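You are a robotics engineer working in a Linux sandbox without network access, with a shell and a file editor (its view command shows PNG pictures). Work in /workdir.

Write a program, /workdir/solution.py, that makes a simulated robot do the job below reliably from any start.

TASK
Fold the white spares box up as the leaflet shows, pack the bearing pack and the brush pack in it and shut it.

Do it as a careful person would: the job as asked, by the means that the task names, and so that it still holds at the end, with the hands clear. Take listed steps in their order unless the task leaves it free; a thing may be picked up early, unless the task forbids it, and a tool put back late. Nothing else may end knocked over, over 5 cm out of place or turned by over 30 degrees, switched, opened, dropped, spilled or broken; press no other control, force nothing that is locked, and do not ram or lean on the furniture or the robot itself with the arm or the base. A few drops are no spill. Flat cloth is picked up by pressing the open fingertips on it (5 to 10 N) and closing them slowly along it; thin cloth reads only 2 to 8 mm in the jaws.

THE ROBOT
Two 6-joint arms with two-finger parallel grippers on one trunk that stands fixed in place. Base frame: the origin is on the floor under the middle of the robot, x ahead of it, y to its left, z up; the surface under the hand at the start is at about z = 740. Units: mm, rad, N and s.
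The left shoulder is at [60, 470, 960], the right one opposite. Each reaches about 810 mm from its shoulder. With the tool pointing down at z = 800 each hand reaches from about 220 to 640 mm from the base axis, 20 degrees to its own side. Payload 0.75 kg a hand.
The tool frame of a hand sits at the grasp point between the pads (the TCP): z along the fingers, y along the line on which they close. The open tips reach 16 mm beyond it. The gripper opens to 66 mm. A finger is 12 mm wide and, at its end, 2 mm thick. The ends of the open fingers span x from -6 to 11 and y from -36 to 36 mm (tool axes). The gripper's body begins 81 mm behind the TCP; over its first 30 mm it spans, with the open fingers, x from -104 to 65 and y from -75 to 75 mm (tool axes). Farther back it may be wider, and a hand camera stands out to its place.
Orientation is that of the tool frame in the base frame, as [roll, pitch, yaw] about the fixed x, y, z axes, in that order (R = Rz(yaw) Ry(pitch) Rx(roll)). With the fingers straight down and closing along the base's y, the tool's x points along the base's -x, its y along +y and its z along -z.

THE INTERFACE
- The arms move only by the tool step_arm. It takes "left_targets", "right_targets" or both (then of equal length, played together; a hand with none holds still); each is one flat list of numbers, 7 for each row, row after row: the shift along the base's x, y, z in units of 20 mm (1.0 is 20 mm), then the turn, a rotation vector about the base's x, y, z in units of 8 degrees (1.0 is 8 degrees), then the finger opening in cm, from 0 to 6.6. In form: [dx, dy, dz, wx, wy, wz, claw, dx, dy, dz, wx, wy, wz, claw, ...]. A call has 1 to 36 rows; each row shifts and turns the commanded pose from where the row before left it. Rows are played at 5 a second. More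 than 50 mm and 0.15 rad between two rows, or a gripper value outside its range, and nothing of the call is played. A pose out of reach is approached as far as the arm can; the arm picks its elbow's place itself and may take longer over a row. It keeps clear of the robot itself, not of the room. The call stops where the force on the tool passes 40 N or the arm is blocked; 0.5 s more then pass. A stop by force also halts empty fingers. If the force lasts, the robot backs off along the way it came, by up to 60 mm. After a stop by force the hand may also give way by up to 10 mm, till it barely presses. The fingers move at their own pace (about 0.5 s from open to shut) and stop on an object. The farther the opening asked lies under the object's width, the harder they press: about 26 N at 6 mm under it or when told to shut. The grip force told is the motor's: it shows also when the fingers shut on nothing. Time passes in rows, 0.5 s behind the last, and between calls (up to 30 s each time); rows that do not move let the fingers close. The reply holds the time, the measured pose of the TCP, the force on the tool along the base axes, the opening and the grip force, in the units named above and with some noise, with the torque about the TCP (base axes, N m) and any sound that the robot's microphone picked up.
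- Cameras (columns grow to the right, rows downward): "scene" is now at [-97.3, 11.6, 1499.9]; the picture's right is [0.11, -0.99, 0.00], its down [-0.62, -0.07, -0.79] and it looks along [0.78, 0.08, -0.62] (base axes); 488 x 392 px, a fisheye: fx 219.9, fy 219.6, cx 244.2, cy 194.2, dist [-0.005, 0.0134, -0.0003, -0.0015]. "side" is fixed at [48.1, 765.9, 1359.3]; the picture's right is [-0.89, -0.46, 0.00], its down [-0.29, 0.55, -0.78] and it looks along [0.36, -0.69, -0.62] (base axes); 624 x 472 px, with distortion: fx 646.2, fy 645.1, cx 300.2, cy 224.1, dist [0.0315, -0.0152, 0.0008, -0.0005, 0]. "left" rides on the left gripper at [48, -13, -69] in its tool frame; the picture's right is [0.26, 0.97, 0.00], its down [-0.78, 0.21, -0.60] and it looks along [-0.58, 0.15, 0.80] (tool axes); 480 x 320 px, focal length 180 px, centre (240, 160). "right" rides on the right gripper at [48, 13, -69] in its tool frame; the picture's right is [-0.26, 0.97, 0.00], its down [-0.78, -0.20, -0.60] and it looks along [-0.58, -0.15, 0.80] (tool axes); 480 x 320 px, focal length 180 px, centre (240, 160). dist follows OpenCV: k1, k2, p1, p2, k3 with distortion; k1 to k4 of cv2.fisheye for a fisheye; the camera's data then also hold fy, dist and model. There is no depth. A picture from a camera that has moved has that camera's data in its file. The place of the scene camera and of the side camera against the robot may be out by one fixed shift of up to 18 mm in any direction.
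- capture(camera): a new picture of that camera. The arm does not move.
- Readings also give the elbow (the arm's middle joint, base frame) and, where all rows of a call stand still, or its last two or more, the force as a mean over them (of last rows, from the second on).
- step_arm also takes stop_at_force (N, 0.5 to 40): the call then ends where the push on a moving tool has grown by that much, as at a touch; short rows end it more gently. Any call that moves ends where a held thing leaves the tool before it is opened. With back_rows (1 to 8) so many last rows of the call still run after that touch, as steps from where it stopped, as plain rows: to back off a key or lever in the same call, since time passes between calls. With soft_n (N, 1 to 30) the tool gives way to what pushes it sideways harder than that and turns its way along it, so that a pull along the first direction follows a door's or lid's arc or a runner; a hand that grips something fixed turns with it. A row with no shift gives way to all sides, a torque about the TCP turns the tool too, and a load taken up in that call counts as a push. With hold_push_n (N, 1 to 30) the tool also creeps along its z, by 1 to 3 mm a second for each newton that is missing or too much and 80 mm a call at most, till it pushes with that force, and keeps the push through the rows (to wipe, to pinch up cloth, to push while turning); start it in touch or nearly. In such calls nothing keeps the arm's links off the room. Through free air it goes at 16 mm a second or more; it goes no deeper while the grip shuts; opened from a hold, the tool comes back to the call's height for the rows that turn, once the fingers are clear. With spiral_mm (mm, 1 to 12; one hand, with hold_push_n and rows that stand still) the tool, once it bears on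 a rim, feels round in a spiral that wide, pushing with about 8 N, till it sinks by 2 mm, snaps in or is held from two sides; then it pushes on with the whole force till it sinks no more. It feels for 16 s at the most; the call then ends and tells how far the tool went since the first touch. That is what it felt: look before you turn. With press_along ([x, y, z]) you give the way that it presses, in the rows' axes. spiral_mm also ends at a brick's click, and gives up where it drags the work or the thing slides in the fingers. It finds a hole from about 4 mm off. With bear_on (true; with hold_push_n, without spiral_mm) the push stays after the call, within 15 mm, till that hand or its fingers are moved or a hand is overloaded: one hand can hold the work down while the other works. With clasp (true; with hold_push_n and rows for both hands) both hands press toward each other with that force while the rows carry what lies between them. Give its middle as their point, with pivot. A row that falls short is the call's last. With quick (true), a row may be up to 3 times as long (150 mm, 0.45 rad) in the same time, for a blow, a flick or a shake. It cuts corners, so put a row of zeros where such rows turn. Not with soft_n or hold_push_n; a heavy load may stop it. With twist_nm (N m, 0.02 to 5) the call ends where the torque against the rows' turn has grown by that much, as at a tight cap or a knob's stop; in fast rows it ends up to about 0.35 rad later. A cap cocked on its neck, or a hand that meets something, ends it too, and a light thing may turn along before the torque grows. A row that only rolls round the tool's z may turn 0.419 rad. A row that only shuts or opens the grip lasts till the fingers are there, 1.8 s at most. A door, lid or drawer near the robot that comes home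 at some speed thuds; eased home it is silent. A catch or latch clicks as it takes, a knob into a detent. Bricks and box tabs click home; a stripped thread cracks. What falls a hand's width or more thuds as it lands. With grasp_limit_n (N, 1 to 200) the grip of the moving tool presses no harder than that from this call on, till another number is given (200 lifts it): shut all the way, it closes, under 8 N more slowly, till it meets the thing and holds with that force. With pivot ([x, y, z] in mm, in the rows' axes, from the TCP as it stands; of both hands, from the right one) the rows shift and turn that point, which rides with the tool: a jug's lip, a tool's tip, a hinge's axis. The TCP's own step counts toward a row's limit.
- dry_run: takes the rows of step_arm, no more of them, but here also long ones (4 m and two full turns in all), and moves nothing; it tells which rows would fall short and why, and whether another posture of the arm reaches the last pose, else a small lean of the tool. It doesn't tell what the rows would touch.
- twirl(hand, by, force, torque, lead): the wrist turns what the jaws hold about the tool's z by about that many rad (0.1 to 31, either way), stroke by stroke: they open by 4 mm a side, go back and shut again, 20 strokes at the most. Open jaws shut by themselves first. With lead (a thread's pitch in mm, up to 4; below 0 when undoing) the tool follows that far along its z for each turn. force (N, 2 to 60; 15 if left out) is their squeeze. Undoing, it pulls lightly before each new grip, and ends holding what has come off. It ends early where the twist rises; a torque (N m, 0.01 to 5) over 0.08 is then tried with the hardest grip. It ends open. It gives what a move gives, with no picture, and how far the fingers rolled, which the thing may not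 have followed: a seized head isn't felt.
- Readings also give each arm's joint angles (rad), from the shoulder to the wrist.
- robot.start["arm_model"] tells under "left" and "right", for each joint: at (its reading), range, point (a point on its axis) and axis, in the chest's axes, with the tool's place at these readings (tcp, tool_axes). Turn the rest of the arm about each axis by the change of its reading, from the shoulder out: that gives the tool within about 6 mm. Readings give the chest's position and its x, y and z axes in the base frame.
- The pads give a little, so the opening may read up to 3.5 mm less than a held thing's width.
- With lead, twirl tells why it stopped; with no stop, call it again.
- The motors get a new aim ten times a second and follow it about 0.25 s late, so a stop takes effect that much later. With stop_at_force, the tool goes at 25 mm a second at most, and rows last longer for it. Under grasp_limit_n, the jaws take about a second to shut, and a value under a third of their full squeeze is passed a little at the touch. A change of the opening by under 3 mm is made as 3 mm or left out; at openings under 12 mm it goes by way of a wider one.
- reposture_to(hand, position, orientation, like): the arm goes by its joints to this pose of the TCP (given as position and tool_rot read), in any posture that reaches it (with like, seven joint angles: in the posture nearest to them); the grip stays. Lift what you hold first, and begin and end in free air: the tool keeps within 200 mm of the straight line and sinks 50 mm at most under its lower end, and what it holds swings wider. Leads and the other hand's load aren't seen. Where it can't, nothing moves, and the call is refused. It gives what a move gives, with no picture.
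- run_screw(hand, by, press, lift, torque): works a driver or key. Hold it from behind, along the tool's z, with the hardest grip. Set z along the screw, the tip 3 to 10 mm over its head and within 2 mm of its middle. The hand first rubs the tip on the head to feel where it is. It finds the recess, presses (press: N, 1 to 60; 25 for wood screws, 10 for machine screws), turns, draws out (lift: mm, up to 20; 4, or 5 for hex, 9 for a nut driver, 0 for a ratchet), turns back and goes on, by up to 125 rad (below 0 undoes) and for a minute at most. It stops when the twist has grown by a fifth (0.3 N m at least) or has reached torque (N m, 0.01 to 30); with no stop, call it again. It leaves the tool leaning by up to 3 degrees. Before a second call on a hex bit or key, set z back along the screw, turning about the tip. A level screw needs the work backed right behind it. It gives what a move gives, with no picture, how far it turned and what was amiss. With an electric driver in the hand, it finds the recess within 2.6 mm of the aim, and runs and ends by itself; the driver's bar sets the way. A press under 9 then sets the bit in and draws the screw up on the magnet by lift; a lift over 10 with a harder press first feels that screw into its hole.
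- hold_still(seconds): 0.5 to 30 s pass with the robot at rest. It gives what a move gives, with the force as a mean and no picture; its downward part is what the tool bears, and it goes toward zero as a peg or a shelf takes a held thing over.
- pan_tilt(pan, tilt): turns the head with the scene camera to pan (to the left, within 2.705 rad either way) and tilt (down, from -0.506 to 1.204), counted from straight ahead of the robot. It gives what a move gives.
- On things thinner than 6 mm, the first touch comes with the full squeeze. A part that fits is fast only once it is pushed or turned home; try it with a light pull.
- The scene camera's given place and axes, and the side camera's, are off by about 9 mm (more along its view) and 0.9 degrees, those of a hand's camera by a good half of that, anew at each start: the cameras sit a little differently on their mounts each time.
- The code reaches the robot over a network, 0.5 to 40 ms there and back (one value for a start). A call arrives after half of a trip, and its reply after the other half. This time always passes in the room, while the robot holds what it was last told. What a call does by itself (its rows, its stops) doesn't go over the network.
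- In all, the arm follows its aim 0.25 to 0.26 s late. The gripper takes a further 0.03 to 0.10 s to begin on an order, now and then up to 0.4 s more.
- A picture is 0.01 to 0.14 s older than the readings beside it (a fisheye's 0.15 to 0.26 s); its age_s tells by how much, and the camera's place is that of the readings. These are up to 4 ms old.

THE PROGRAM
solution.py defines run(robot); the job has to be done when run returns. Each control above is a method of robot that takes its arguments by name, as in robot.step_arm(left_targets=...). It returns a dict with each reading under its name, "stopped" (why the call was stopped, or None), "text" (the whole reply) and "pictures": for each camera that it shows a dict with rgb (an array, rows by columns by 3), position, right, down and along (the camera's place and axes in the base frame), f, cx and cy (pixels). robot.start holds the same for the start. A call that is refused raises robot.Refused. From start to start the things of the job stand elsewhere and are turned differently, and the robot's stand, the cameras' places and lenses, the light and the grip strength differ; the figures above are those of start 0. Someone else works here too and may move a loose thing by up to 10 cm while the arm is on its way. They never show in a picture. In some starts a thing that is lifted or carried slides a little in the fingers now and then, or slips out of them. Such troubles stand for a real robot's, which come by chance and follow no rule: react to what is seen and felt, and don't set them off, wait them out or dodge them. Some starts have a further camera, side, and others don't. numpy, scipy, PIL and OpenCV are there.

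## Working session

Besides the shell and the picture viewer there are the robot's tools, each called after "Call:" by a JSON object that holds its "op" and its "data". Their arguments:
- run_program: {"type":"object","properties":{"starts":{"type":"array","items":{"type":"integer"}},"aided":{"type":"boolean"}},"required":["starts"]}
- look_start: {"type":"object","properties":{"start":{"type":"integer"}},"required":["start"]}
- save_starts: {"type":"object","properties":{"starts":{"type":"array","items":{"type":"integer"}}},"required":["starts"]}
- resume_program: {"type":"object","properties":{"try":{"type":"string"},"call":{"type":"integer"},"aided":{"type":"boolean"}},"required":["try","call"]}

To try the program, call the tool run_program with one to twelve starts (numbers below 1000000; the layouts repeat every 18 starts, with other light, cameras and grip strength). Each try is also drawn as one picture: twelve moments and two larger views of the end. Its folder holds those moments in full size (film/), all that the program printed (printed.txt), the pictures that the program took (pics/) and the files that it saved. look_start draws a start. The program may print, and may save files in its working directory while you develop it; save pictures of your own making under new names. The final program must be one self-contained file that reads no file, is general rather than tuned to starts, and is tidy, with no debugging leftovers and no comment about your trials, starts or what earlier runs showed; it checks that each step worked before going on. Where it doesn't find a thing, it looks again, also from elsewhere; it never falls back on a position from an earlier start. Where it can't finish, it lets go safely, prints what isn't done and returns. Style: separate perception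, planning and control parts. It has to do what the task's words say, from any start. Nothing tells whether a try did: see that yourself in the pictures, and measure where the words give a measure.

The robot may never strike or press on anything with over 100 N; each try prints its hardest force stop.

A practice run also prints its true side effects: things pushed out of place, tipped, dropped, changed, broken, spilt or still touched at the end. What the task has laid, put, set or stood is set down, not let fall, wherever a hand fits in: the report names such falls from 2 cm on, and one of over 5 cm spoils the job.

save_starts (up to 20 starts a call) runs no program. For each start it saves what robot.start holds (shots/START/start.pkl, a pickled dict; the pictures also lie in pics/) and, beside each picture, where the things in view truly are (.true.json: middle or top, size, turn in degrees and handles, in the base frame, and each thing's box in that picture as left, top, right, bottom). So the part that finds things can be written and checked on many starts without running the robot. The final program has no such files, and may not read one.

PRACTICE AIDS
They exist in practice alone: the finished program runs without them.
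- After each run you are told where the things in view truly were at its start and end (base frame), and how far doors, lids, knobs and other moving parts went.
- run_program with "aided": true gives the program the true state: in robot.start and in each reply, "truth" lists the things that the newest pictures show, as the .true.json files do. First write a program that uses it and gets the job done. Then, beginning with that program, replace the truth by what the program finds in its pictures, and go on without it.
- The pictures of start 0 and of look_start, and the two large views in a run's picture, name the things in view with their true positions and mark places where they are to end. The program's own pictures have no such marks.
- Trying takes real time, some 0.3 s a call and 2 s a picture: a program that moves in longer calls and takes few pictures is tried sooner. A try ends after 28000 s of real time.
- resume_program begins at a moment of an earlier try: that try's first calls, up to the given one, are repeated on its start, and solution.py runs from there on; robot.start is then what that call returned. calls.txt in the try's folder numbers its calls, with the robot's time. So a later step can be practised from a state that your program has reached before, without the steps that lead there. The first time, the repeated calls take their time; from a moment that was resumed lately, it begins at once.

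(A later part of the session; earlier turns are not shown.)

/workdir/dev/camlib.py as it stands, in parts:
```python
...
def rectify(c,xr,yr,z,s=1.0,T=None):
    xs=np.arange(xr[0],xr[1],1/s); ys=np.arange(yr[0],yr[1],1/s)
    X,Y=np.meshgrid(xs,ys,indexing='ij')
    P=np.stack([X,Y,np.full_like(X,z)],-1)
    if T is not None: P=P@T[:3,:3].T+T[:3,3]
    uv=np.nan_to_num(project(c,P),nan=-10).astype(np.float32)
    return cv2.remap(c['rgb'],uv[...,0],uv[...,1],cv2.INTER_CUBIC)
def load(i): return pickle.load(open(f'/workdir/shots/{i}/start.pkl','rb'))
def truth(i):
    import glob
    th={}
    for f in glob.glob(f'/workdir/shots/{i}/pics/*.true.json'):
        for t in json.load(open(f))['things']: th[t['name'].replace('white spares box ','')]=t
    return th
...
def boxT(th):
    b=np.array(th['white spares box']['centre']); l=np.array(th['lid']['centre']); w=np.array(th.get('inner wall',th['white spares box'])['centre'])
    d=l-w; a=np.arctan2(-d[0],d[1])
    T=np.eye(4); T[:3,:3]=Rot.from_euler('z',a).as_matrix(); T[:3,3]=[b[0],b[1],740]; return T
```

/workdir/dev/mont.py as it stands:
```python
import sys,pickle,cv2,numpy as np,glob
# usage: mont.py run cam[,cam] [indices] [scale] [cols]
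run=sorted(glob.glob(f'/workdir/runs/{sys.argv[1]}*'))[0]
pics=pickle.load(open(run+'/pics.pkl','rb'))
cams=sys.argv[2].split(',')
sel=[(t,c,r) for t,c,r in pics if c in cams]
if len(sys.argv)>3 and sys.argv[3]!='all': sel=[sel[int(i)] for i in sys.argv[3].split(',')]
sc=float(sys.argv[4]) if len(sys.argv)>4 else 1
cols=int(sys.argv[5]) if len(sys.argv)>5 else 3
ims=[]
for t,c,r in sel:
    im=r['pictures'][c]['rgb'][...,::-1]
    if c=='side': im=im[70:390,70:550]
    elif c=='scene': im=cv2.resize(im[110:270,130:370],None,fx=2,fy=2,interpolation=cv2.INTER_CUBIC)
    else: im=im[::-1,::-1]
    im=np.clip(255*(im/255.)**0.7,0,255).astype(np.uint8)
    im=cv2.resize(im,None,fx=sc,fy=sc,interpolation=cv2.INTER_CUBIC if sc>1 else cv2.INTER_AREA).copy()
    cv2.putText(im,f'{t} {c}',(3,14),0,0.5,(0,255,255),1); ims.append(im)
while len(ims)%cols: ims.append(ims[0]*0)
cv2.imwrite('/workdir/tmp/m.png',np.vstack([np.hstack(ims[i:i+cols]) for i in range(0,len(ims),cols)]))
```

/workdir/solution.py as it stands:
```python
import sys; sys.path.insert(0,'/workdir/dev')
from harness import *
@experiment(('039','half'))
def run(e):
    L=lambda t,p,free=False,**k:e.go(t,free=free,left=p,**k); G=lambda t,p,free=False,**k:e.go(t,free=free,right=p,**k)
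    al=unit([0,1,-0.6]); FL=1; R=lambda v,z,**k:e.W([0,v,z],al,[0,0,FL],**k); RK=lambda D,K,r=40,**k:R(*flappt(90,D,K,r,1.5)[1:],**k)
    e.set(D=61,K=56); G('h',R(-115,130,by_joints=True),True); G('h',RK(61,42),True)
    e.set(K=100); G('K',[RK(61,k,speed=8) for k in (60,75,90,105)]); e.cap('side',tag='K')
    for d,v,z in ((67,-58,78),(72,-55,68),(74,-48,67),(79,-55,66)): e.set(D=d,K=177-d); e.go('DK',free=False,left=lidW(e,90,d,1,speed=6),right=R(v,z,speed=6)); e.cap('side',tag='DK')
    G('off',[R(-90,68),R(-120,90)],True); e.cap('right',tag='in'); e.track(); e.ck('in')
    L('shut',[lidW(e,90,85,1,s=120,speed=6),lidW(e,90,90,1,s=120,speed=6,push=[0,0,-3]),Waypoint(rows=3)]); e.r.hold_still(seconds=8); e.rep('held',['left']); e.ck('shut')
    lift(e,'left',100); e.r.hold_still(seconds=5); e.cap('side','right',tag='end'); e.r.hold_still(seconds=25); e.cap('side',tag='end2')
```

Call:
{"op": "resume_program", "data": {"try": "runs/039_start7", "call": 402, "aided": true}}

```text
start 7: the program ran to its end; ended at 877 s after 24 calls; force stops 0; side effects: none; picture: runs/042_start7/film.png
truly, at the start (base frame, mm): white spares box middle [476.0, 82.0, 741.0], turned 12.0 degrees; bearing pack middle [326.0, -228.0, 748.0], turned 3.0 degrees; white spares box inside top [475.0, 83.0, 743.0], turned 12.0 degrees; brush pack middle [459.0, -205.0, 748.0], turned 6.0 degrees; white spares box left front ear middle [392.0, -46.0, 741.0], turned to -0.0 degrees (shut 90.0, open 0.0); white spares box left back ear middle [346.0, 164.0, 741.0], turned to 0.0 degrees (shut 90.0, open 0.0); white spares box inner wall middle [512.0, -85.0, 741.0], turned to -0.0 degrees (shut 90.0, open 0.0); white spares box left side middle [369.0, 59.0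, 741.0], turned to -0.0 degrees (shut 90.0, open 0.0); white spares box wall top middle [506.0, -55.0, 741.0], turned to -0.0 degrees (shut 90.0, open 0.0); white spares box front wall middle [499.0, -25.0, 741.0], turned to -0.0 degrees (shut 90.0, open 0.0); white spares box left lid wing middle [334.0, 273.0, 741.0], turned to 0.0 degrees (shut 90.0, open 0.0); white spares box back wall middle [453.0, 189.0, 741.0], turned to -0.0 degrees (shut 90.0, open 0.0); white spares box lid middle [430.0, 290.0, 741.0], turned to 0.0 degrees (shut 90.0, open 0.0); white spares box right front ear middle [605.0, 0.0, 741.0], turned to -0.0 degrees (shut 90.0, open 0.0); white spares box right back ear middle [559.0, 210.0, 741.0], turned to 0.0 degrees (shut 90.0, open 0.0); white spares box right side middle [582.0, 105.0, 741.0], turned to -0.0 degrees (shut 90.0, open 0.0)
truly, at the end (base frame, mm): white spares box middle [383.0, 33.0, 741.0], turned -1.0 degrees; white spares box wall top middle [381.0, -46.0, 797.0], turned to 85.9 degrees (shut 90.0, open 0.0); white spares box front wall middle [381.0, -49.0, 769.0], turned to 89.5 degrees (shut 90.0, open 0.0); white spares box lid flap middle [382.0, -37.0, 783.0], turned to 90.0 degrees (shut 90.0, open 0.0); white spares box lid middle [384.0, 40.0, 801.0], turned to 89.2 degrees (shut 90.0, open 0.0); white spares box right lid wing middle [459.0, 34.0, 780.0], turned to 92.5 degrees (shut 90.0, open 0.0); white spares box left lid wing middle [306.0, 37.0, 780.0], turned to 89.7 degrees (shut 90.0, open 0.0); white spares box right side middle [465.0, 30.0, 769.0], turned to 90.0 degrees (shut 90.0, open 0.0); white spares box left side middle [301.0, 35.0, 769.0], turned to 89.0 degrees (shut 90.0, open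 0.0); white spares box back wall middle [385.0, 115.0, 769.0], turned to 87.5 degrees (shut 90.0, open 0.0); leaflet middle [714.0, 136.0, 873.0], turned -83.0 degrees
truly, parts that move: white spares box left front ear turns from 90 (shut) to 0 (open) degrees: -0 at the start, -0 to -0 on the way, -0 at the end; white spares box left back ear turns from 90 (shut) to 0 (open) degrees: 0 at the start, 0 to 0 on the way, 0 at the end; white spares box inner wall turns from 90 (shut) to 0 (open) degrees: -0 at the start, -0 to 93.3 on the way, 93.3 at the end; white spares box left side turns from 90 (shut) to 0 (open) degrees: -0 at the start, -0 to 89 on the way, 89 at the end; white spares box wall top turns from 90 (shut) to 0 (open) degrees: -0 at the start, -0 to 86.2 on the way, 85.9 at the end; white spares box front wall turns from 90 (shut) to 0 (open) degrees: -0 at the start, -0 to 89.5 on the way, 89.5 at the end; white spares box left lid wing turns from 90 (shut) to 0 (open) degrees: 0 at the start, 0 to 90.6 on the way, 89.7 at the end; white spares box back wall turns from 90 (shut) to 0 (open) degrees: -0 at the start, -0 to 87.5 on the way, 87.5 at the end
```

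```bash
cd /workdir && cut -c1-260 runs/042*/log.txt
```

```text
#403 h: r tip[   2.3 -114.9  131.8] lag[2.3 0.1 1.8] F[-0.8 -0.5 -3.5] w0.0/26N |  LF=90 LB=91 I=93 L=89 T=86 F=90 LW=91 B=90 D=61 RF=90 RB=90 R=90 K=56 RW=93
#404 h: r tip[ -1.5 -93.8 121.7] lag[-1.5 -1.5 -3. ] F[-3.6 -2.9  1. ] w0.0/26N |  LF=90 LB=91 I=93 L=89 T=86 F=90 LW=91 B=90 D=61 RF=90 RB=90 R=90 K=56 RW=93
#405 K: r tip[  1.  -66.2  91.4] lag[ 1.  -1.1 -1.3] F[-3.6 -3.6  2. ] w0.0/25N |  LF=90 LB=91 I=93 L=89 T=86 F=90 LW=90 B=90 D=69 RF=90 RB=90 R=90 K=91 RW=93
#406    >> K box [382.0, -31.0, 741.0] yaw -1.0 tilt 0 | LF=90 LB=91 I=93 L=89 T=86 F=90 LW=90 B=85 D=69 RF=90 RB=90 R=90 K=91 RW=93
#407 DK: l tip[  2.7 -44.6 114.7] lag[ 2.7 -0.4  1.5] F[-5.   6.5  1.6] w0.0/26N r tip[  1.5 -59.6  75.8] lag[ 1.5 -1.6 -2.2] F[-3.8 -4.4  3.4] w0.0/26N |  LF=90 LB=91 I=93 L=89 T=86 F=90 LW=90 B=86 D=75 RF=90 RB=90 R=90 K=90 RW=93
#408    >> DK box [383.0, -21.0, 741.0] yaw -1.0 tilt 0 | LF=90 LB=91 I=93 L=89 T=86 F=90 LW=90 B=86 D=75 RF=90 RB=90 R=90 K=90 RW=93
#408    CLEAR DK hands=17
#409 DK: l tip[  3.7 -51.2 109.8] lag[ 3.7 -2.7  7.3] F[-4.3  5.7  1.6] w0.0/26N r tip[  1.9 -56.9  66.1] lag[ 1.9 -1.9 -1.9] F[-3.9 -3.5  2.9] w0.0/26N |  LF=90 LB=91 I=93 L=89 T=86 F=90 LW=90 B=87 D=76 RF=90 RB=90 R=90 K=95 RW=93
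#410    >> DK box [383.0, -18.0, 741.0] yaw -1.0 tilt 0 | LF=90 LB=91 I=93 L=89 T=86 F=90 LW=90 B=87 D=78 RF=90 RB=90 R=90 K=94 RW=93
#410    CLEAR DK hands=8
#411 DK: l tip[  1.9 -51.7  99.7] lag[ 1.9 -1.7  1.6] F[-4.6  6.2  1.9] w0.0/25N r tip[  0.7 -48.3  66.2] lag[ 0.7 -0.3 -0.8] F[-4.4 -4.1  3.1] w0.0/26N |  LF=90 LB=91 I=93 L=89 T=86 F=90 LW=90 B=86 D=79 RF=90 RB=90 R=90 K=93 RW=93
#412    >> DK box [383.0, -10.0, 741.0] yaw -1.0 tilt 0 | LF=90 LB=91 I=93 L=89 T=86 F=90 LW=90 B=86 D=79 RF=90 RB=90 R=90 K=93 RW=93
#412    CLEAR DK hands=6
#413 DK: l tip[  1.6 -55.8  90.8] lag[ 1.6 -2.7  3.8] F[-4.5  5.5  2.8] w0.0/26N r tip[ -0.2 -53.5  66.7] lag[-0.2  1.5  0.7] F[ 3.2  2.7 -4.1] w0.0/26N |  LF=90 LB=91 I=93 L=89 T=86 F=90 LW=90 B=87 D=81 RF=90 RB=90 R=90 K=93 RW=93
#414    >> DK box [383.0, -10.0, 741.0] yaw -1.0 tilt 0 | LF=90 LB=91 I=93 L=89 T=86 F=90 LW=90 B=87 D=81 RF=90 RB=90 R=90 K=93 RW=93
#415 off: r tip[   0.2 -118.2   90.9] lag[0.2 1.8 0.9] F[ 3.4  1.9 -3.5] w0.0/26N |  LF=90 LB=91 I=93 L=89 T=86 F=90 LW=90 B=87 D=81 RF=90 RB=90 R=90 K=93 RW=93
#416    >> in box [383.0, -10.0, 741.0] yaw -1.0 tilt 0 | LF=90 LB=91 I=93 L=89 T=86 F=90 LW=90 B=87 D=81 RF=90 RB=90 R=90 K=93 RW=93
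#417 CHECKPOINT in call 417
#418 shut: l tip[  1.6 -42.9  66.9] lag[ 1.6 -4.5  5.3] F[-2.9  4.1  9.2] w0.0/26N |  LF=90 LB=91 I=93 L=89 T=86 F=89 LW=90 B=88 D=89 RF=90 RB=90 R=90 K=90 RW=92
#419 held: l tip[  1.6 -42.9  66.9] lag[ 1.6 -4.5  5.3] F[-2.9  4.1  9.2] w0.0/26N |  LF=90 LB=91 I=93 L=89 T=86 F=89 LW=90 B=88 D=89 RF=90 RB=90 R=90 K=90 RW=92
#420 CHECKPOINT shut call 420
#424    >> end box [383.0, 33.0, 741.0] yaw -1.0 tilt 0 | LF=90 LB=91 I=93 L=89 T=86 F=90 LW=90 B=88 D=89 RF=90 RB=90 R=90 K=90 RW=92
#426    >> end2 box [383.0, 33.0, 741.0] yaw -1.0 tilt 0 | LF=90 LB=91 I=93 L=89 T=86 F=90 LW=90 B=88 D=89 RF=90 RB=90 R=90 K=90 RW=92
```

```bash
cd /workdir && ls runs/042*/film; python3 - <<'EOF'
import cv2,glob,numpy as np
fs=sorted(glob.glob('/workdir/runs/042*/film/*.png'))
ims=[cv2.imread(f) for f in fs[-6:]]
print(ims[0].shape)
ims=[cv2.resize(i,(600,450)) for i in ims]
cv2.imwrite('/workdir/tmp/m.png',np.vstack([np.hstack(ims[:3]),np.hstack(ims[3:])]))
EOF
tail -12 runs/042*/calls.txt | cut -c1-200
```

```text
00_818s.png
01_818s.png
02_818s.png
03_877s.png
04_877s.png
05_877s.png
06_877s.png
07_877s.png
08_877s.png
09_877s.png
10_877s.png
11_877s.png
(400, 640, 3)
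415 830.2 s step_arm
416 830.3 s capture
417 831.3 s hold_still
418 834.3 s step_arm
419 842.8 s hold_still
420 843.8 s hold_still
421 845.6 s step_arm
422 851.1 s hold_still
423 851.1 s capture
424 851.1 s capture
425 876.6 s hold_still
426 876.7 s capture
```

View /workdir/tmp/m.png

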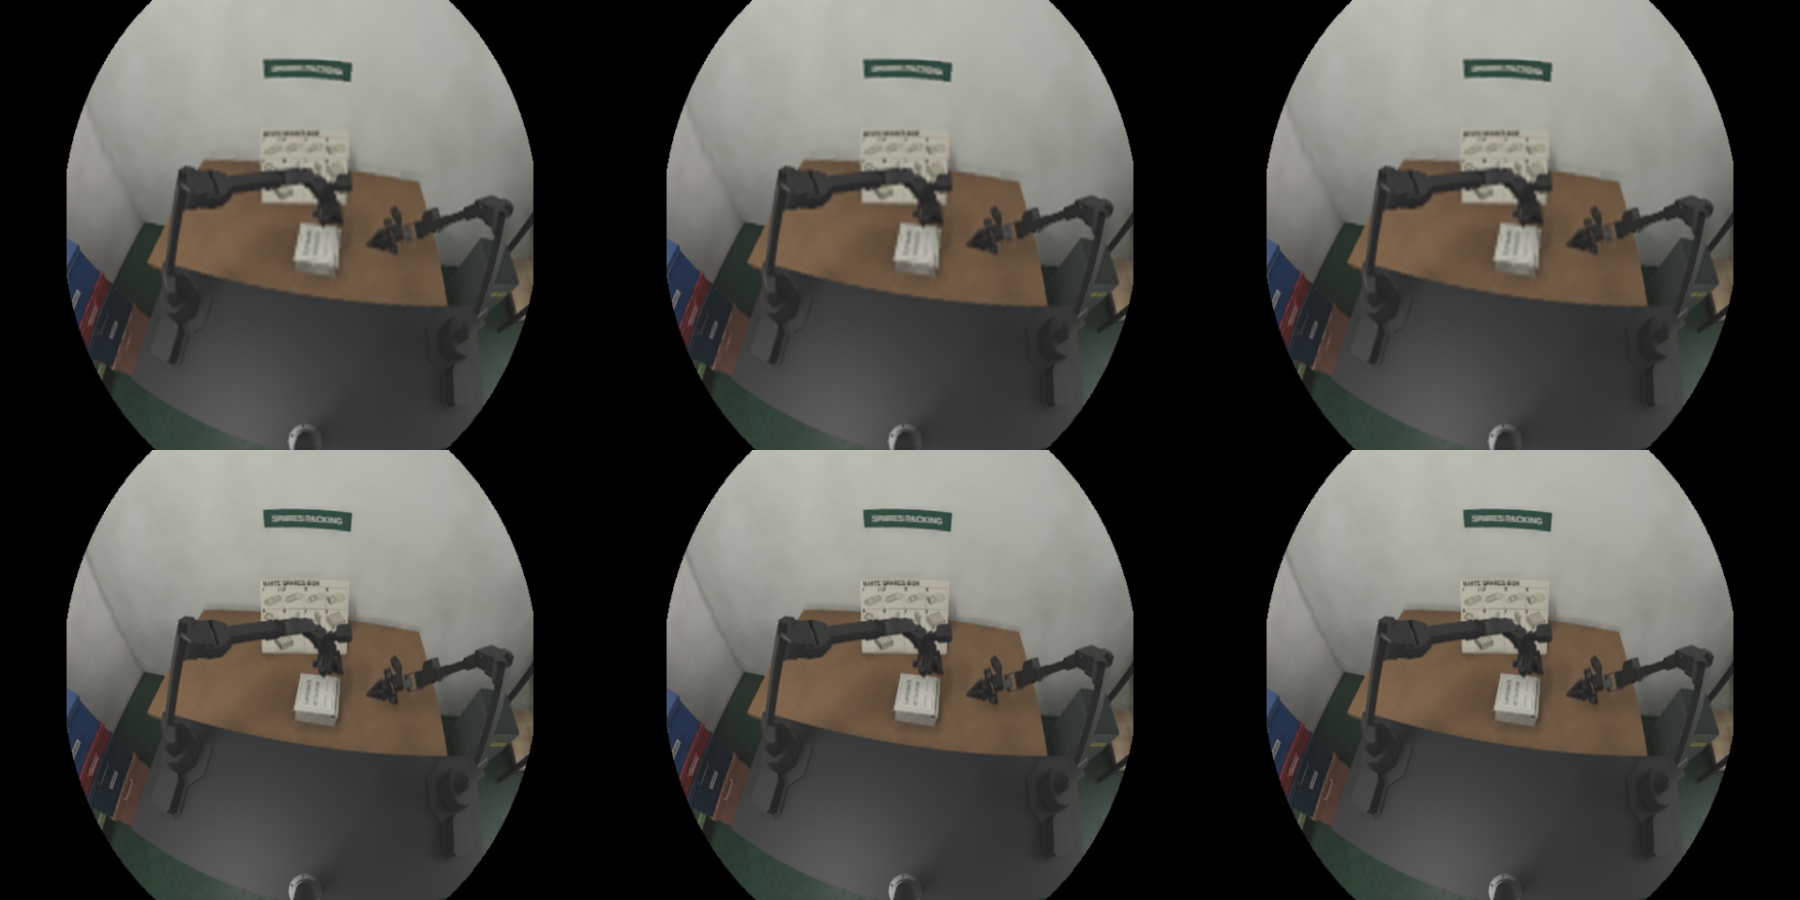

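```bash
cd /workdir && python3 - <<'EOF'
import pickle,numpy as np
rec=pickle.load(open('runs/042_start7/rec.pkl','rb'))
for n,name,k,r in rec[-8:]:
    print(n,name,r['left_position'],r['left_force'],r['right_position'], len(k.get('left_targets',[]))//7)
EOF
python3 dev/mont.py 042 side,right all 1 3; python3 - <<'EOF'
import cv2
im=cv2.imread('/workdir/tmp/m.png'); cv2.imwrite('/workdir/tmp/m.png',im[320:])
EOF
```

```text
415 step_arm [398.4, -74.4, 852.5] [-3.8, 4.4, 2.0] [376.9, -162.2, 838.3] 0
417 hold_still [398.3, -74.5, 852.2] [-3.6, 3.9, 2.3] [376.3, -163.0, 838.3] 0
418 step_arm [401.0, -37.8, 828.8] [-2.8, 4.2, 9.2] [375.8, -163.4, 838.5] 12
419 hold_still [401.4, -38.1, 828.7] [-3.5, 3.5, 11.8] [375.4, -163.9, 839.4] 0
420 hold_still [401.5, -38.1, 828.7] [-3.6, 3.6, 11.6] [375.4, -164.0, 839.6] 0
421 step_arm [396.8, -34.5, 923.7] [-0.8, 0.9, -3.4] [375.4, -164.0, 839.8] 6
422 hold_still [397.4, -34.8, 927.1] [1.6, -0.6, -2.7] [375.2, -164.0, 840.5] 0
425 hold_still [398.8, -35.2, 935.5] [1.4, -1.5, -1.2] [375.8, -164.2, 842.9] 0
```

View /workdir/tmp/m.png

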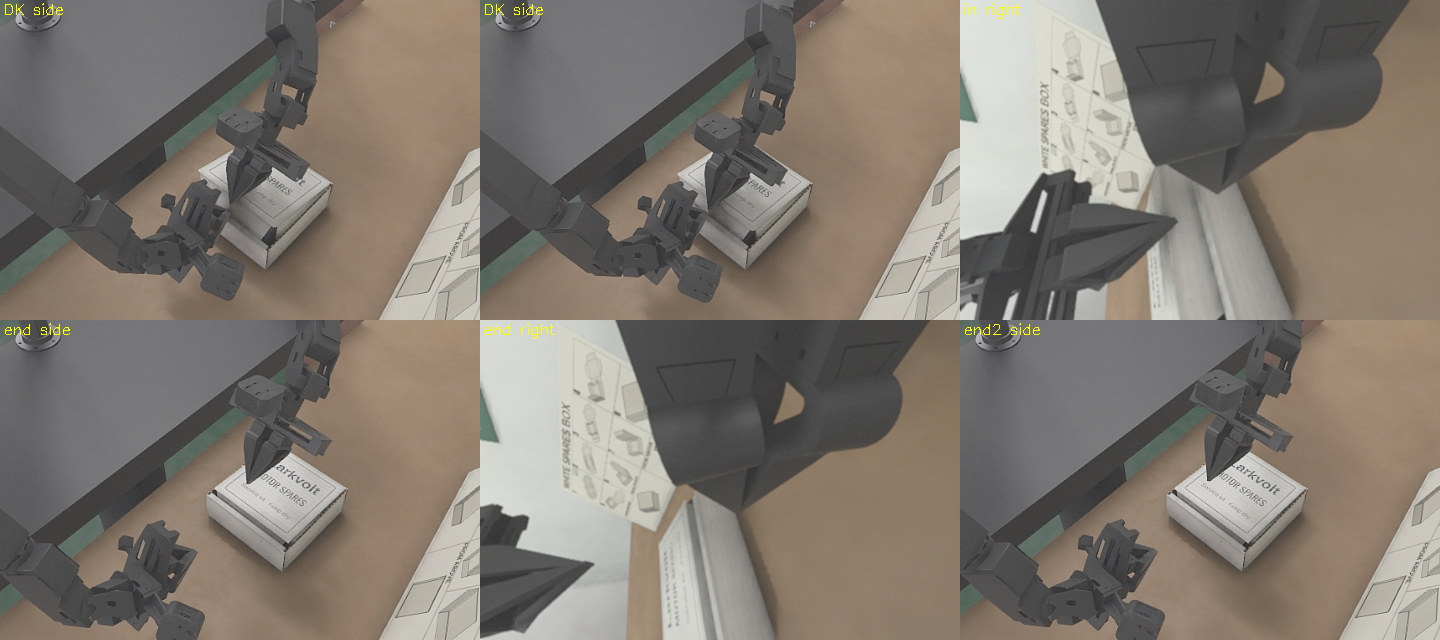

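```bash
cd /workdir && python3 - <<'EOF'
import sys; sys.path.insert(0,'dev')
from camlib import *
ims=[]
for i in range(18):
    s=load(i); th=truth(i); c=s['pictures']['scene']
    im=rectify(c,(150,850),(-600,700),740,0.25)[::-1,::-1].copy()
    im=np.clip(255*(im/255.)**0.7,0,255).astype(np.uint8)
    for x in (300,400,500,600): cv2.line(im,(0,int((850-x)/4)),(8,int((850-x)/4)),(255,255,0),1)
    cv2.line(im,(175,0),(175,8),(255,255,0),1)
    cv2.putText(im,str(i),(10,14),0,0.5,(255,0,0),2); ims.append(im[...,::-1])
    T=boxT(th); lf=th.get('leaflet',{})
    print(i,'box',T[:2,3],round(np.degrees(np.arctan2(T[1,0],T[0,0]))),'leaf',lf.get('centre'),lf.get('yaw'),lf.get('size'),'bear',th['bearing pack']['centre'][:2],th['bearing pack']['yaw'],'brush',th['brush pack']['centre'][:2],th['brush pack']['yaw'], list(s['pictures']))
ims+= [ims[0]*0]*2
cv2.imwrite('tmp/m.png',np.vstack([np.hstack(ims[i:i+4]) for i in range(0,20,4)]))
EOF
grep -h -A2 "slide:" runs/*/log.txt | cut -c1-200 | head -20
```

```text
0 box [426. 119.] -10 leaf None None None bear [370.0, -135.0] -9.0 brush [488.0, -161.0] -16.0 ['scene', 'right', 'left', 'side']
1 box [449.  91.] 4 leaf None None None bear [483.0, -184.0] 4.0 brush [596.0, -152.0] -7.0 ['scene', 'right', 'left', 'side']
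2 box [396. 147.] 33 leaf None None None bear [292.0, -163.0] -12.0 brush [473.0, -205.0] 43.0 ['scene', 'right', 'left', 'side']
3 box [428. 100.] -8 leaf None None None bear [387.0, -228.0] 28.0 brush [562.0, -166.0] -1.0 ['scene', 'right', 'left', 'side']
4 box [362.  61.] 32 leaf None None None bear [280.0, -173.0] 13.0 brush [492.0, -196.0] 31.0 ['scene', 'right', 'left', 'side']
5 box [464. 157.] 9 leaf None None None bear [294.0, -107.0] -16.0 brush [549.0, -115.0] -26.0 ['scene', 'right', 'left', 'side']
6 box [321. 182.] 12 leaf None None None bear [273.0, -161.0] 5.0 brush [328.0, -88.0] 12.0 ['scene', 'right', 'left', 'side']
7 box [476.  82.] 12 leaf None None None bear [326.0, -228.0] 3.0 brush [459.0, -205.0] 6.0 ['scene', 'right', 'left', 'side']
8 box [402. 132.] -1 leaf None None None bear [306.0, -244.0] -44.0 brush [502.0, -156.0] 35.0 ['scene', 'right', 'left', 'side']
9 box [375.  45.] -6 leaf None None None bear [303.0, -211.0] 33.0 brush [505.0, -218.0] 4.0 ['scene', 'right', 'left', 'side']
10 box [417. 134.] -23 leaf None None None bear [373.0, -210.0] -40.0 brush [493.0, -236.0] 5.0 ['scene', 'right', 'left', 'side']
11 box [442.  63.] -8 leaf None None None bear [268.0, -186.0] 13.0 brush [393.0, -234.0] -9.0 ['scene', 'right', 'left', 'side']
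12 box [424. 135.] 27 leaf None None None bear [322.0, -236.0] -19.0 brush [319.0, -84.0] -12.0 ['scene', 'right', 'left', 'side']
13 box [391.  78.] -28 leaf None None None bear [336.0, -176.0] 31.0 brush [547.0, -171.0] 20.0 ['scene', 'right', 'left', 'side']
14 box [452. 123.] -4 leaf None None None bear [291.0, -177.0] -34.0 brush [464.0, -177.0] -28.0 ['scene', 'right', 'left', 'side']
15 box [443.  40.] -16 leaf None None None bear [360.0, -247.0] -7.0 brush [476.0, -201.0] 30.0 ['scene', 'right', 'left', 'side']
16 box [426.  77.] 8 leaf None None None bear [291.0, -228.0] -30.0 brush [411.0, -244.0] -20.0 ['scene', 'right', 'left', 'side']
17 box [420.  94.] -3 leaf None None None bear [381.0, -154.0] -23.0 brush [567.0, -208.0] -25.0 ['scene', 'right', 'left', 'side']
#40 slide: l tip[ 4.5 39.   4.8] lag[ 4.5 -1.   0.3] F[ 5.9 -4.4 -0.5] w65.8/0N |  
#41 up: l tip[ 8.  32.8 85.1] lag[ 8.  -7.2  5.1] F[ 0.4  0.7 -2.1] w66.1/0N |  
#41 [433.6  95.  739.5] 8.79566511213536 box [430.0, 93.0, 741.0] yaw 9.0 tilt 0 | 
--
#47 slide: l tip[-1.1 41.8  4.3] lag[-1.1  1.8 -0.2] F[ 9.1  0.1 15.1] w66.1/0N |  
#48 [397.   81.9 739.5] 5.959888875832229 box [394.0, 80.0, 741.0] yaw 6.0 tilt 0 | 
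#49 CHECKPOINT flat call 49
```

View /workdir/tmp/m.png

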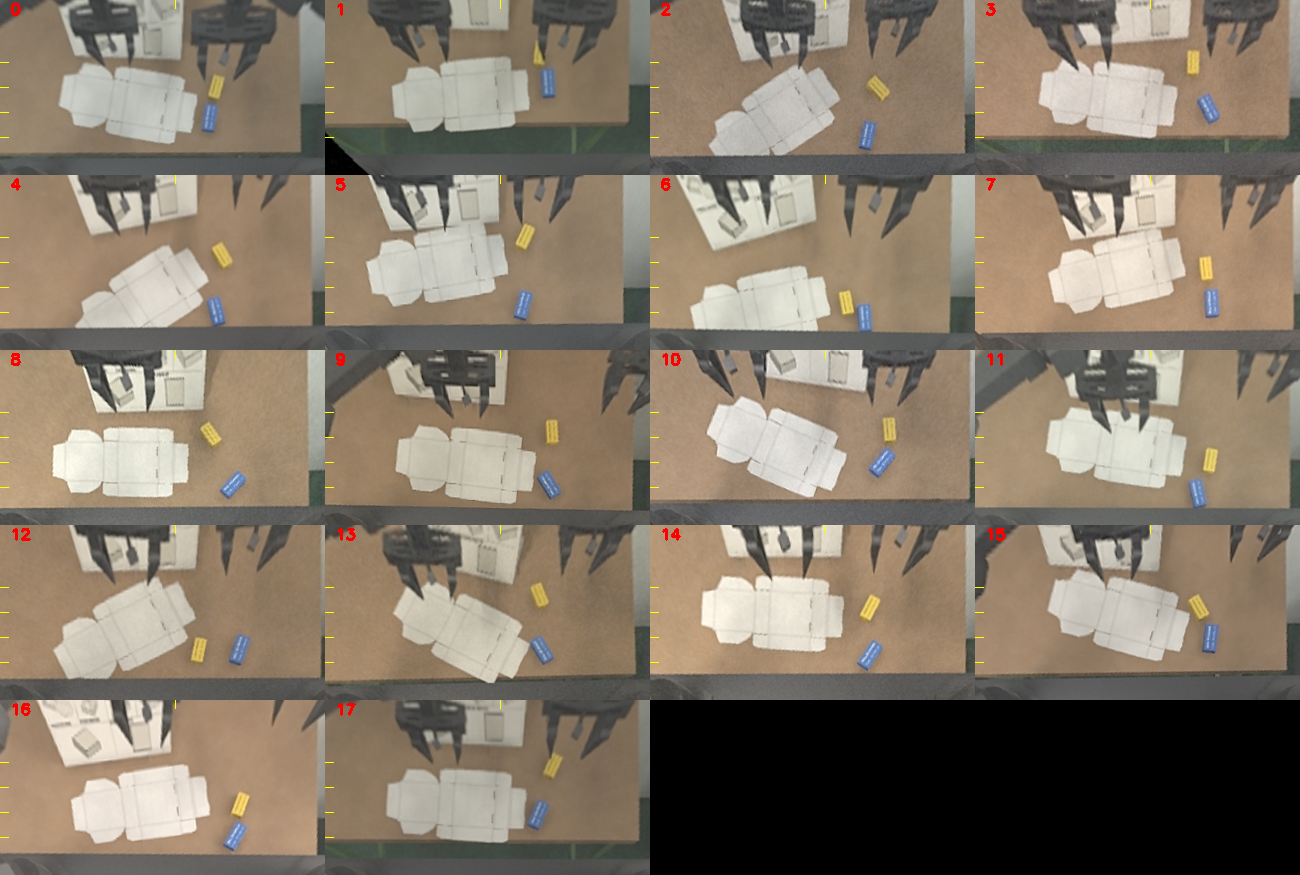

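```bash
cd /workdir && for r in 019 021 024 026 029 030; do echo "=== $r"; tail -n +3 runs/${r}_start7/solution.py; done
```

```text
=== 019
@experiment(('018','sides'))
def run(e):
    movepack(e,'brush pack',450,-370); movepack(e,'bearing pack',310,-370)
    park(e,'left')
    hold(e,'right',[0,-65,0],[0.1,0.8,-1],[0,1,0]); e.track()
    over(e,'R',lean=22,a0=50)
    lift(e,'right'); park(e,'right'); e.track()
    carry(e,'left',400,-30,0,v=55); e.ck('sides')
    hold(e,'left',[0,112,0],[0.1,-0.5,-1],[0,1,0])
    ear(e,'right',-1,-1,flip=FL[0]); e.cap('side',tag='LF'); ear(e,'right',1,-1,flip=FL[1]); e.cap('side','right',tag='RF')
    lift(e,'left'); park(e,'right'); e.track(); carry(e,'left',400,35,0,v=55)
    hold(e,'right',[0,-112,0],[0.1,0.5,-1],[0,1,0]); e.track()
    ear(e,'left',-1,1,flip=FL[2]); ear(e,'left',1,1,flip=FL[3]); lift(e,'right'); e.cap('side','left',tag='ears'); e.track()
    e.ck('ears')
FL=[1,1,-1,-1]
=== 021
@experiment(('019','sides'))
def run(e):
    e.set(L=80,R=80)
    park(e,'left')
    pinch_roll(e,'right',Hinge(e,'I',0,1),top=46,wait=4); lift(e,'right',80); e.set(I=15); park(e,'right'); e.track()
    hold(e,'left',[0,112,0],[0.1,-0.5,-1],[0,1,0])
    ear(e,'right',-1,-1,flip=1); ear(e,'right',1,-1,flip=1)
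    lift(e,'left'); park(e,'right'); e.track(); carry(e,'left',400,35,0,v=55)
    hold(e,'right',[0,-112,0],[0.1,0.5,-1],[0,1,0]); e.track()
    ear(e,'left',-1,1,flip=-1); ear(e,'left',1,1,flip=-1); lift(e,'right'); park(e,'right'); e.track()
    hold(e,'left',[0,60,0],[0,-0.7,-1],[0,1,0]); e.track()
    e.ck('front')
    O=Hinge(e,'O',0,1); G=lambda t,p,free=False,**k:e.go(t,free=free,right=p,**k)
    G('h',O.W(-215,60,-36,0,0,by_joints=True),True,quiet=True); G('h',O.W(-207,8,-36,0),True)
    P=lambda v,z,th,w=0,**k:O.W(v,z+2.5,th,w/2,w,speed=6,**k)
    G('a0',P(-194,3,-36)); G('a',[P(-189,20,-36),P(-180,38,-33)])
    G('b',P(-156,67,-25)); G('c',P(-123,85,-20)); e.cap('side',tag='c'); G('d',P(-90,88,-10)); G('e',P(-66,79,0)); insist(e,'right'); e.cap('side','left',tag='e')
    G('open',P(-58,76,0,62,rows=8))
    G('f',P(-53,58,0,62)); e.cap('side','left',tag='f'); G('g',P(-48,42,0,52)); G('h',P(-52,30,0,36)); e.cap('side','left',tag='h')
    G('i',P(-58,22,0,28)); G('j',P(-68,18,0,16)); e.cap('side','left',tag='j')
    G('k',[P(-73,18,0,10),Waypoint(grip=0),Waypoint(rows=4)],opt=dict(grasp_limit_n=200)); e.cap('side','left',tag='k')
    G('rel',P(-58,18,0,40,rows=5)); lift(e,'right',90); e.cap('side','left','right',tag='end'); e.ck('rolled')
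=== 024
@experiment(('021','front'))
def run(e):
    lift(e,'left'); clamp(e,'left'); e.track(); front_up(e); e.ck('frontup')
    O=Hinge(e,'O',0,1); G=lambda t,p,free=False,**k:e.go(t,free=free,right=p,**k)
    P=lambda p,th,w,dv=0,**k:O.W(p[0]+dv,p[1]+2.5,th,w/2,w,speed=5,**k)
    G('h',P(onwall(50,0,23,32),-20,40,-25),True)
    G('a',[P(onwall(50,0,23,32),-20,40,-8),P(onwall(70,3,28,32),-20,40,-2)]); G('b',P(onwall(88,8,38,32),-20,40,-2))
    G('c',P(onwall(88,12,60,32),-20,42,-2)); G('d',P(onwall(88,13,80,32),-18,40,-1)); G('e',P(onwall(88,14,95,32),-14,37)); e.cap('side',tag='e')
    G('f',P(onwall(88,15,110,32),-10,32));G('g',P(onwall(89,40,110,32),0,23)); e.cap('side',tag='g')
    G('h',P(onwall(90,70,95,32),0,17))
    G('k',[P((-77,22),0,2),Waypoint(grip=0),Waypoint(rows=4)],opt=dict(grasp_limit_n=200)); e.cap('side','left',tag='k')
    G('rel',P((-58,24),0,40,rows=5)); lift(e,'right',90); e.cap('side','left','right',tag='end'); e.ck('rolled')
=== 026
@experiment(('024','frontup'))
def run(e):
    O=Hinge(e,'O',0,1); G=lambda t,p,free=False,**k:e.go(t,free=free,right=p,**k)
    P=lambda p,th,w,dv=0,**k:O.W(p[0]+dv,p[1]+2.5,th,w/2,w,speed=5,**k); k=dict(quiet=True)
    d=42
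    G('h',P(onwall(50,0,23,d),-20,60,-25),True,**k)
    G('a',[P(onwall(50,0,23,d),-20,60,-8),P(onwall(70,3,28,d),-20,60,-2),P(onwall(86,8,38,d),-20,60,-2),P(onwall(86,12,60,d),-20,60,-2),P(onwall(86,13,80,d),-18,60,-1),P(onwall(86,14,95,d),-14,58,push=[0,0,-3])])
    G('f',[P(onwall(86,15,110,d),-10,52,push=[-2,0,-7]),P(onwall(86,20,120,d),-6,46,push=[-3,0,-10])])
    G('g',[P(onwall(88,30,120,d),0,38,push=[0,0,-10]),Waypoint(rows=10)])
    G('h',P(onwall(90,50,110,d),0,26,push=[0,0,-6])); G('i',P((-68,26),0,18,push=[0,0,-2]))
    G('k',[P((-77,28),0,2,push=[0,0,0]),Waypoint(grip=0),Waypoint(rows=4)],opt=dict(grasp_limit_n=200)); e.ck('pinched')
    G('wait',Waypoint(rows=15))
    for f in (10,18,26,32): G(f'drag{f}',[Waypoint(push=[0,0,-f],rows=3),Waypoint(rows=6)])
    G('un',Waypoint(push=[0,0,0],rows=3)); e.cap('side','left',tag='k')
    G('rel',P((-58,24),0,40,rows=5)); lift(e,'right',90); e.cap('side','left','right',tag='end'); e.ck('rolled')
=== 029
@experiment(('026','pinched'))
def run(e):
    e.set(T=55,I=123,F=90)
    G=lambda t,p,free=False,**k:e.go(t,free=free,right=p,**k); L=lambda t,p,free=False,**k:e.go(t,free=free,left=p,**k)
    Q=lambda u,w,z,g=None,**k:Hinge(e,'O',-u,1).W(-82.5,z,0,-w/2,w if g is None else g,**k)
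    G('open',Q(0,22,26,rows=3)); G('shift',Q(42,22,20,speed=8)); G('shut',[Q(42,9,20,0,rows=3),Waypoint(rows=6)],opt=dict(grasp_limit_n=8))
    unclamp(e,'left')
    al=unit([0.4,0,-1]); p=np.array([-55,-76,62.]); W=lambda s,**k:e.W(p-al*s,al,[1,0,0],**k)
    L('h',e.W([-110,60,130],al,[1,0,0],0,by_joints=True),True); L('h',W(60),True); L('h',W(20),True); L('h',W(8),True); e.ck('top')
    for f in (6,12,18,25): L(f'press{f}',[W(-f/6,push=[0,0,-f],rows=3),Waypoint(rows=4)])
    G('tighten',Waypoint(grip=0,rows=6),opt=dict(grasp_limit_n=200)); e.cap('side','left',tag='k')
    G('rel',Waypoint(grip=30,rows=5)); L('un',W(60,push=[0,0,0]),True)
    lift(e,'right',90); e.cap('side','left','right',tag='end'); e.ck('rolled')
=== 030
@experiment(('029','rolled'))
def run(e):
    e.track(); lift(e,'left',40); e.go('',left=e.W([-110,100,160],unit([0.4,0,-1]),[1,0,0])); park(e,'left')
    carry2(e,'right',392,-130,0); park(e,'right'); e.ck('moved')
    HH={'K':Hinge(e,'K',0,1),'LW':Hinge(e,'LW',10,1),'RW':Hinge(e,'RW',-10,-1)}
    for n in HH:
        pinch_roll(e,'left',HH[n],top=42); lift(e,'left',80); e.set(**{n:20})
    e.track(); park(e,'left'); hold(e,'right',(0,150,0),[0,0.6,-1],[1,0,0]); e.ck('rolled3')
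    over2(e,'left',Hinge(e,'K',0,-1),'K',th=-20); e.cap('side',tag='K'); e.ck('K')
    for n,sg in (('LW',1),('RW',-1)):
        over2(e,'left',HH[n],n,top=155,side=-15*sg)
    e.cap('side',tag='W'); park(e,'left'); lift(e,'right'); e.ck('wings')
```

```bash
cd /workdir && for r in 021 026 029; do echo "=== $r"; grep -v "Tz\|CLEAR" runs/${r}_start7/log.txt | sed 's/lag\[[^]]*\]//g' | cut -c1-210 | tail -n 34; done
```

```text
=== 021
#189 up: l tip[-46.8  75.5 103.3]  F[-0.1  0.1 -3.5] w23.8/0N |  LF=89 LB=89 I=22 L=79 T=1 RF=89 R=79
#192 grip: l tip[ 80.  120.9  31.5]  F[-3.8  3.5  2. ] w1.7/33N |  LF=89 LB=89 I=22 L=79 T=1 RF=89 R=87 RW=1
#193 turn50: l tip[ 53.7 105.4  36.6]  F[ 0.8  0.6 -3.3] w1.7/33N |  LF=89 LB=89 I=22 L=79 T=1 F=1 B=-2 RF=89 RB=51 R=87 RW=1
#194 turn100: l tip[46.2 73.1 38.4]  F[-7.8  8.6  2.4] w2.0/33N |  LF=89 LB=89 I=22 L=79 T=1 F=2 B=-2 RF=89 RB=102 R=87 RW=1
#195 turn150: l tip[66.5 47.9 38.1]  F[-9.7 12.6  3.7] w1.7/33N |  LF=89 LB=89 I=22 L=79 T=1 F=2 B=-2 RF=89 RB=151 R=84 RW=1
#197 back: l tip[48.3 78.6 39.2]  F[ 9.4 -5.8 -0.5] w2.0/33N |  LF=89 LB=89 I=22 L=79 T=1 F=1 B=-2 RF=89 RB=94 R=84 RW=1
#198 open: l tip[47.7 78.6 39. ]  F[ 4.8 -4.1 -1.8] w23.5/0N |  LF=89 LB=89 I=22 L=79 T=1 RF=89 RB=90 R=80 RW=1
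#199 up: l tip[ 51.7  75.5 107.9]  F[-0.6 -0.5 -2.4] w23.5/0N |  LF=89 LB=89 I=22 L=79 T=1 RF=89 RB=90 R=80 RW=1
#205 hold: l tip[ 1.  60.6  4.5]  F[-3.3  7.5 22.5] w0.0/26N |  LF=89 LB=89 I=22 L=79 T=1 RF=89 RB=90 R=80 RW=1
#206 CHECKPOINT front call 206
#208 h: r tip[  -1.9 -207.2    7. ]  F[-3.8 -2.7  1.2] w0.0/25N |  LF=89 LB=89 I=22 L=79 T=1 RF=89 RB=90 R=80 RW=1
#209 a0: r tip[  -0.1 -194.4    3.6]  F[-3.2 -2.7  2.2] w0.0/26N |  LF=89 LB=89 I=22 L=79 T=1 RF=89 RB=90 R=80 RW=1
#210 a: r tip[   1.8 -181.    39.8]  F[ 1.3 -0.5 -2.5] w0.0/26N |  LF=89 LB=89 I=32 L=79 T=5 F=8 RF=89 RB=90 R=80 RW=1
#211 b: r tip[   2.1 -156.8   65.8]  F[-1.9 -1.9 -3.7] w0.0/26N |  LF=89 LB=89 I=43 L=79 T=11 F=19 RF=89 RB=90 R=80 RW=1
#212 c: r tip[   4.  -126.4   81.6]  F[-4.9 -7.2  0.9] w0.0/26N |  LF=89 LB=89 I=53 L=79 T=13 F=34 RF=89 RB=90 R=80 RW=1
#213    >> c box [403.0, 31.0, 741.0] yaw 0.0 tilt 0 | LF=89 LB=89 I=53 L=79 T=13 F=34 RF=89 RB=90 R=80 RW=1
#214 d: r tip[  4.7 -93.9  85.9]  F[-5.2 -6.8  2.1] w0.0/26N |  LF=89 LB=89 I=65 L=79 T=13 F=52 RF=89 RB=90 R=80 RW=1
#215 e: r tip[  4.9 -68.9  76.2]  F[-5.5 -9.6  2.1] w0.0/25N |  LF=89 LB=89 I=80 L=79 T=13 F=64 RF=89 RB=90 R=80 RW=1
#217 insist: r tip[  0.7 -65.6  81.7]  F[7.9 7.8 0.5] w0.0/26N |  LF=89 LB=89 I=75 L=79 T=10 F=67 RF=89 RB=90 R=80 RW=1
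#219    >> e box [403.0, 31.0, 741.0] yaw 0.0 tilt 0 | LF=89 LB=89 I=75 L=79 T=10 F=67 RF=89 RB=90 R=80 RW=1
#220 open: r tip[ -1.  -86.2  81.5]  F[6.5 6.5 0.5] w61.3/0N |  LF=89 LB=89 I=77 L=79 T=9 F=71 RF=89 RB=90 R=80 RW=1
#221 f: r tip[ -0.8 -79.5  65.5]  F[-4.4 -4.7  4.9] w61.6/0N |  LF=95 LB=89 I=93 L=80 T=10 F=73 RF=91 RB=90 R=80 RW=1
#223    >> f box [403.0, 31.0, 741.0] yaw 0.0 tilt 0 | LF=95 LB=89 I=93 L=80 T=10 F=73 RF=92 RB=90 R=80 RW=1
#224 g: r tip[ -1.1 -64.6  58. ]  F[-1.9 -2.2  9.9] w52.1/2N |  LF=109 LB=89 I=93 L=83 T=10 F=83 RF=106 RB=90 R=82 RW=1
#225 h: r tip[ -0.9 -62.2  55.5]  F[-10.7 -14.1  21.1] w38.6/10N |  LF=105 LB=89 I=94 L=83 T=7 F=92 RF=99 RB=90 R=81 RW=1
#227    >> h box [403.0, 31.0, 741.0] yaw 0.0 tilt 0 | LF=105 LB=89 I=94 L=83 T=7 F=92 RF=99 RB=90 R=81 RW=1
#228 i: r tip[ -0.4 -63.6  55.2]  F[-6.7 -9.5 32.6] w36.1/24N |  LF=104 LB=89 I=100 L=83 T=3 F=91 RF=97 RB=90 R=81 RW=1
#229 j: r tip[ -0.2 -66.1  55. ]  F[-5.7 -6.4 21.7] w30.8/32N |  LF=102 LB=89 I=105 L=84 F=91 RF=96 RB=90 R=82 RW=1
#231    >> j box [403.0, 31.0, 741.0] yaw 0.0 tilt 0 | LF=102 LB=89 I=105 L=84 F=91 RF=96 RB=90 R=82 RW=1
#232 k: r tip[  2.2 -74.4  54.5]  F[ -6.3 -11.   23.8] w14.0/33N |  LF=91 LB=89 I=124 L=85 T=3 F=90 RF=90 RB=90 R=84 RW=1
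#234    >> k box [405.0, 32.0, 741.0] yaw 1.0 tilt 0 | LF=91 LB=89 I=124 L=85 T=3 F=90 RF=90 RB=90 R=84 RW=1
#235 rel: r tip[  1.9 -71.4  43.8]  F[1.6 2.6 3.9] w40.3/0N |  LF=90 LB=89 I=118 L=84 T=7 F=90 RF=90 RB=90 R=84 RW=1
#239    >> end box [405.0, 32.0, 741.0] yaw 1.0 tilt 0 | LF=89 LB=89 I=69 L=79 T=1 F=51 RF=88 RB=90 R=80 RW=1
#240 CHECKPOINT rolled call 240
=== 026
#223 a: r tip[  1.1 -71.   52. ]  F[-4.4 -3.8  4.5] w58.2/1N |  LF=90 LB=84 I=89 L=90 T=12 F=87 RF=90 RB=90 R=80 RW=1
#224 f: r tip[  1. -70.  41.]  F[-2.1  2.5 14.5] w47.3/4N |  LF=90 LB=84 I=113 L=90 T=10 F=90 RF=90 RB=90 R=82 RW=1
#225 g: r tip[ -0.8 -71.2  31.9]  F[-1.7 -0.3  9.7] w38.9/2N |  LF=90 LB=84 I=113 L=90 T=28 F=89 RF=90 RB=90 R=84 RW=1
#226 h: r tip[ -2.5 -70.6  29.7]  F[-5.3 -4.3 12.8] w27.4/16N |  LF=90 LB=84 I=116 L=90 T=31 F=90 RF=90 RB=89 R=85 RW=1
#227 i: r tip[ -1.8 -74.1  29.7]  F[ 3.3  7.1 -2.8] w18.5/5N |  LF=90 LB=84 I=120 L=90 T=40 F=90 RF=90 RB=89 R=87 RW=1
#228 k: r tip[ -0.4 -78.3  29.8]  F[ 4.6  6.3 -4.3] w8.7/22N |  LF=90 LB=84 I=123 L=90 T=54 F=91 RF=90 RB=89 R=87 RW=1
#229 CHECKPOINT pinched call 229
#230 wait: r tip[ -0.6 -78.6  30.2]  F[ 2.8  5.2 -6.4] w8.1/20N |  LF=90 LB=84 I=120 L=90 T=59 F=90 RF=90 RB=89 R=88 RW=1
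#231 drag10: r tip[ -0.8 -78.7  30.1]  F[2.9 6.1 1.6] w8.1/20N |  LF=90 LB=84 I=120 L=90 T=59 F=90 RF=90 RB=89 R=88 RW=1
#232 drag18: r tip[ -0.7 -79.   29.5]  F[2.4 5.5 8. ] w8.1/20N |  LF=90 LB=84 I=120 L=90 T=60 F=90 RF=90 RB=89 R=88 RW=1
#233 drag26: r tip[ -0.7 -79.1  29.5]  F[ 4.8  8.  18.2] w8.1/21N |  LF=90 LB=84 I=119 L=90 T=60 F=90 RF=90 RB=89 R=88 RW=1
#234 drag32: r tip[ -0.6 -79.2  29.4]  F[ 2.5  4.8 22.9] w8.1/20N |  LF=90 LB=84 I=119 L=90 T=61 F=90 RF=90 RB=89 R=88 RW=1
#235 un: r tip[ -1.4 -79.   30.7]  F[-1.8 -0.5 -4. ] w8.1/20N |  LF=90 LB=84 I=119 L=90 T=60 F=90 B=1 RF=90 RB=89 R=88 RW=1
#237    >> k box [406.0, 30.0, 743.0] yaw 0.0 tilt 1 | LF=90 LB=84 I=119 L=90 T=60 F=90 B=1 RF=90 RB=89 R=88 RW=1
#238 rel: r tip[ -0.7 -78.7  27.1]  F[-5.3 -4.6  2.5] w40.3/1N |  LF=90 LB=84 I=106 L=89 T=47 F=88 RF=89 RB=89 R=88 RW=1
#242    >> end box [405.0, 30.0, 741.0] yaw 0.0 tilt 0 | LF=89 LB=84 I=71 L=90 T=34 F=52 RF=88 RB=89 R=80 RW=1
#243 CHECKPOINT rolled call 243
=== 029
#230 open: r tip[  1.6 -72.2  31.9]  F[-6.2 -8.2  6.4] w21.0/4N |  LF=90 LB=84 I=113 L=90 T=42 F=90 RF=90 RB=89 R=87 RW=1
#231 shift: r tip[ 37.5 -67.1  24.3]  F[-9.  -6.3  1.4] w23.5/1N |  LF=90 LB=84 I=118 L=89 T=42 F=90 RF=90 RB=89 R=87 RW=1
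#232 shut: r tip[ 37.1 -73.9  20.5]  F[2.1 6.7 0.9] w10.9/6N |  LF=90 LB=84 I=122 L=90 T=54 F=90 RF=90 RB=89 R=88 RW=1
#235 h: l tip[-110.1   60.3  129.8]  F[-0.5  0.9 -3.7] w0.0/25N |  LF=90 LB=72 I=120 L=90 T=59 F=90 RF=90 RB=89 R=88 RW=1
#236 h: l tip[-77.2 -73.4 118.2]  F[-3.   7.7 -0.3] w0.0/25N |  LF=90 LB=72 I=120 L=90 T=59 F=90 RF=90 RB=89 R=88 RW=1
#237 h: l tip[-63.3 -76.9  82.3]  F[-3.5  8.4  0.5] w0.0/25N |  LF=90 LB=72 I=120 L=90 T=60 F=90 RF=90 RB=89 R=88 RW=1
#238 h: l tip[-57.7 -77.9  70.8]  F[-4.4  7.9  0.2] w0.0/25N |  LF=90 LB=72 I=120 L=90 T=60 F=90 RF=90 RB=89 R=88 RW=1
#239 CHECKPOINT top call 239
#240 press6: l tip[-55.2 -79.7  64.2]  F[-5.3  6.8 12.3] w0.0/25N |  LF=90 LB=72 I=119 L=90 T=60 F=90 B=-1 RF=90 RB=89 R=88 RW=1
#241 press12: l tip[-54.7 -80.6  64. ]  F[-3.2  1.4 21.1] w0.0/26N |  LF=90 LB=72 I=119 L=90 T=61 F=90 B=-2 RF=90 RB=89 R=88 RW=1
#242 press18: l tip[-54.6 -80.6  63.8]  F[-4.6  3.1 24.8] w0.0/25N |  LF=90 LB=72 I=118 L=90 T=61 F=90 B=-1 RF=90 RB=89 R=88 RW=1
#243 press25: l tip[-54.4 -80.5  62.4]  F[-5.8  7.9 30.1] w0.0/26N |  LF=90 LB=72 I=107 L=90 T=73 F=90 B=-1 RF=90 RB=89 R=88 RW=1
#244    !! heard: click, click
#244 tighten: r tip[ 45.2 -81.4  21.7]  F[ 4.2  3.  -0.3] w8.7/11N |  LF=90 LB=72 I=100 L=90 T=80 F=90 B=-1 RF=90 RB=89 R=89 RW=1
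#246    >> k box [418.0, 28.0, 744.0] yaw 1.0 tilt 1 | LF=90 LB=72 I=100 L=90 T=80 F=90 B=-1 RF=90 RB=89 R=89 RW=1
#247 rel: r tip[ 44.7 -81.1  22.5]  F[ 3.5  3.3 -1.4] w29.7/0N |  LF=90 LB=72 I=92 L=90 T=88 F=90 RF=90 RB=89 R=89 RW=1
#248 un: l tip[-76.4 -73.2 112.7]  F[-0.6  0.4 -2.3] w0.0/25N |  LF=90 LB=72 I=91 L=90 T=88 F=90 RF=90 RB=89 R=89 RW=1
#252    >> end box [409.0, 37.0, 741.0] yaw -1.0 tilt 0 | LF=90 LB=72 I=91 L=90 T=88 F=90 RF=90 RB=89 R=89 RW=1
#253 CHECKPOINT rolled call 253
```

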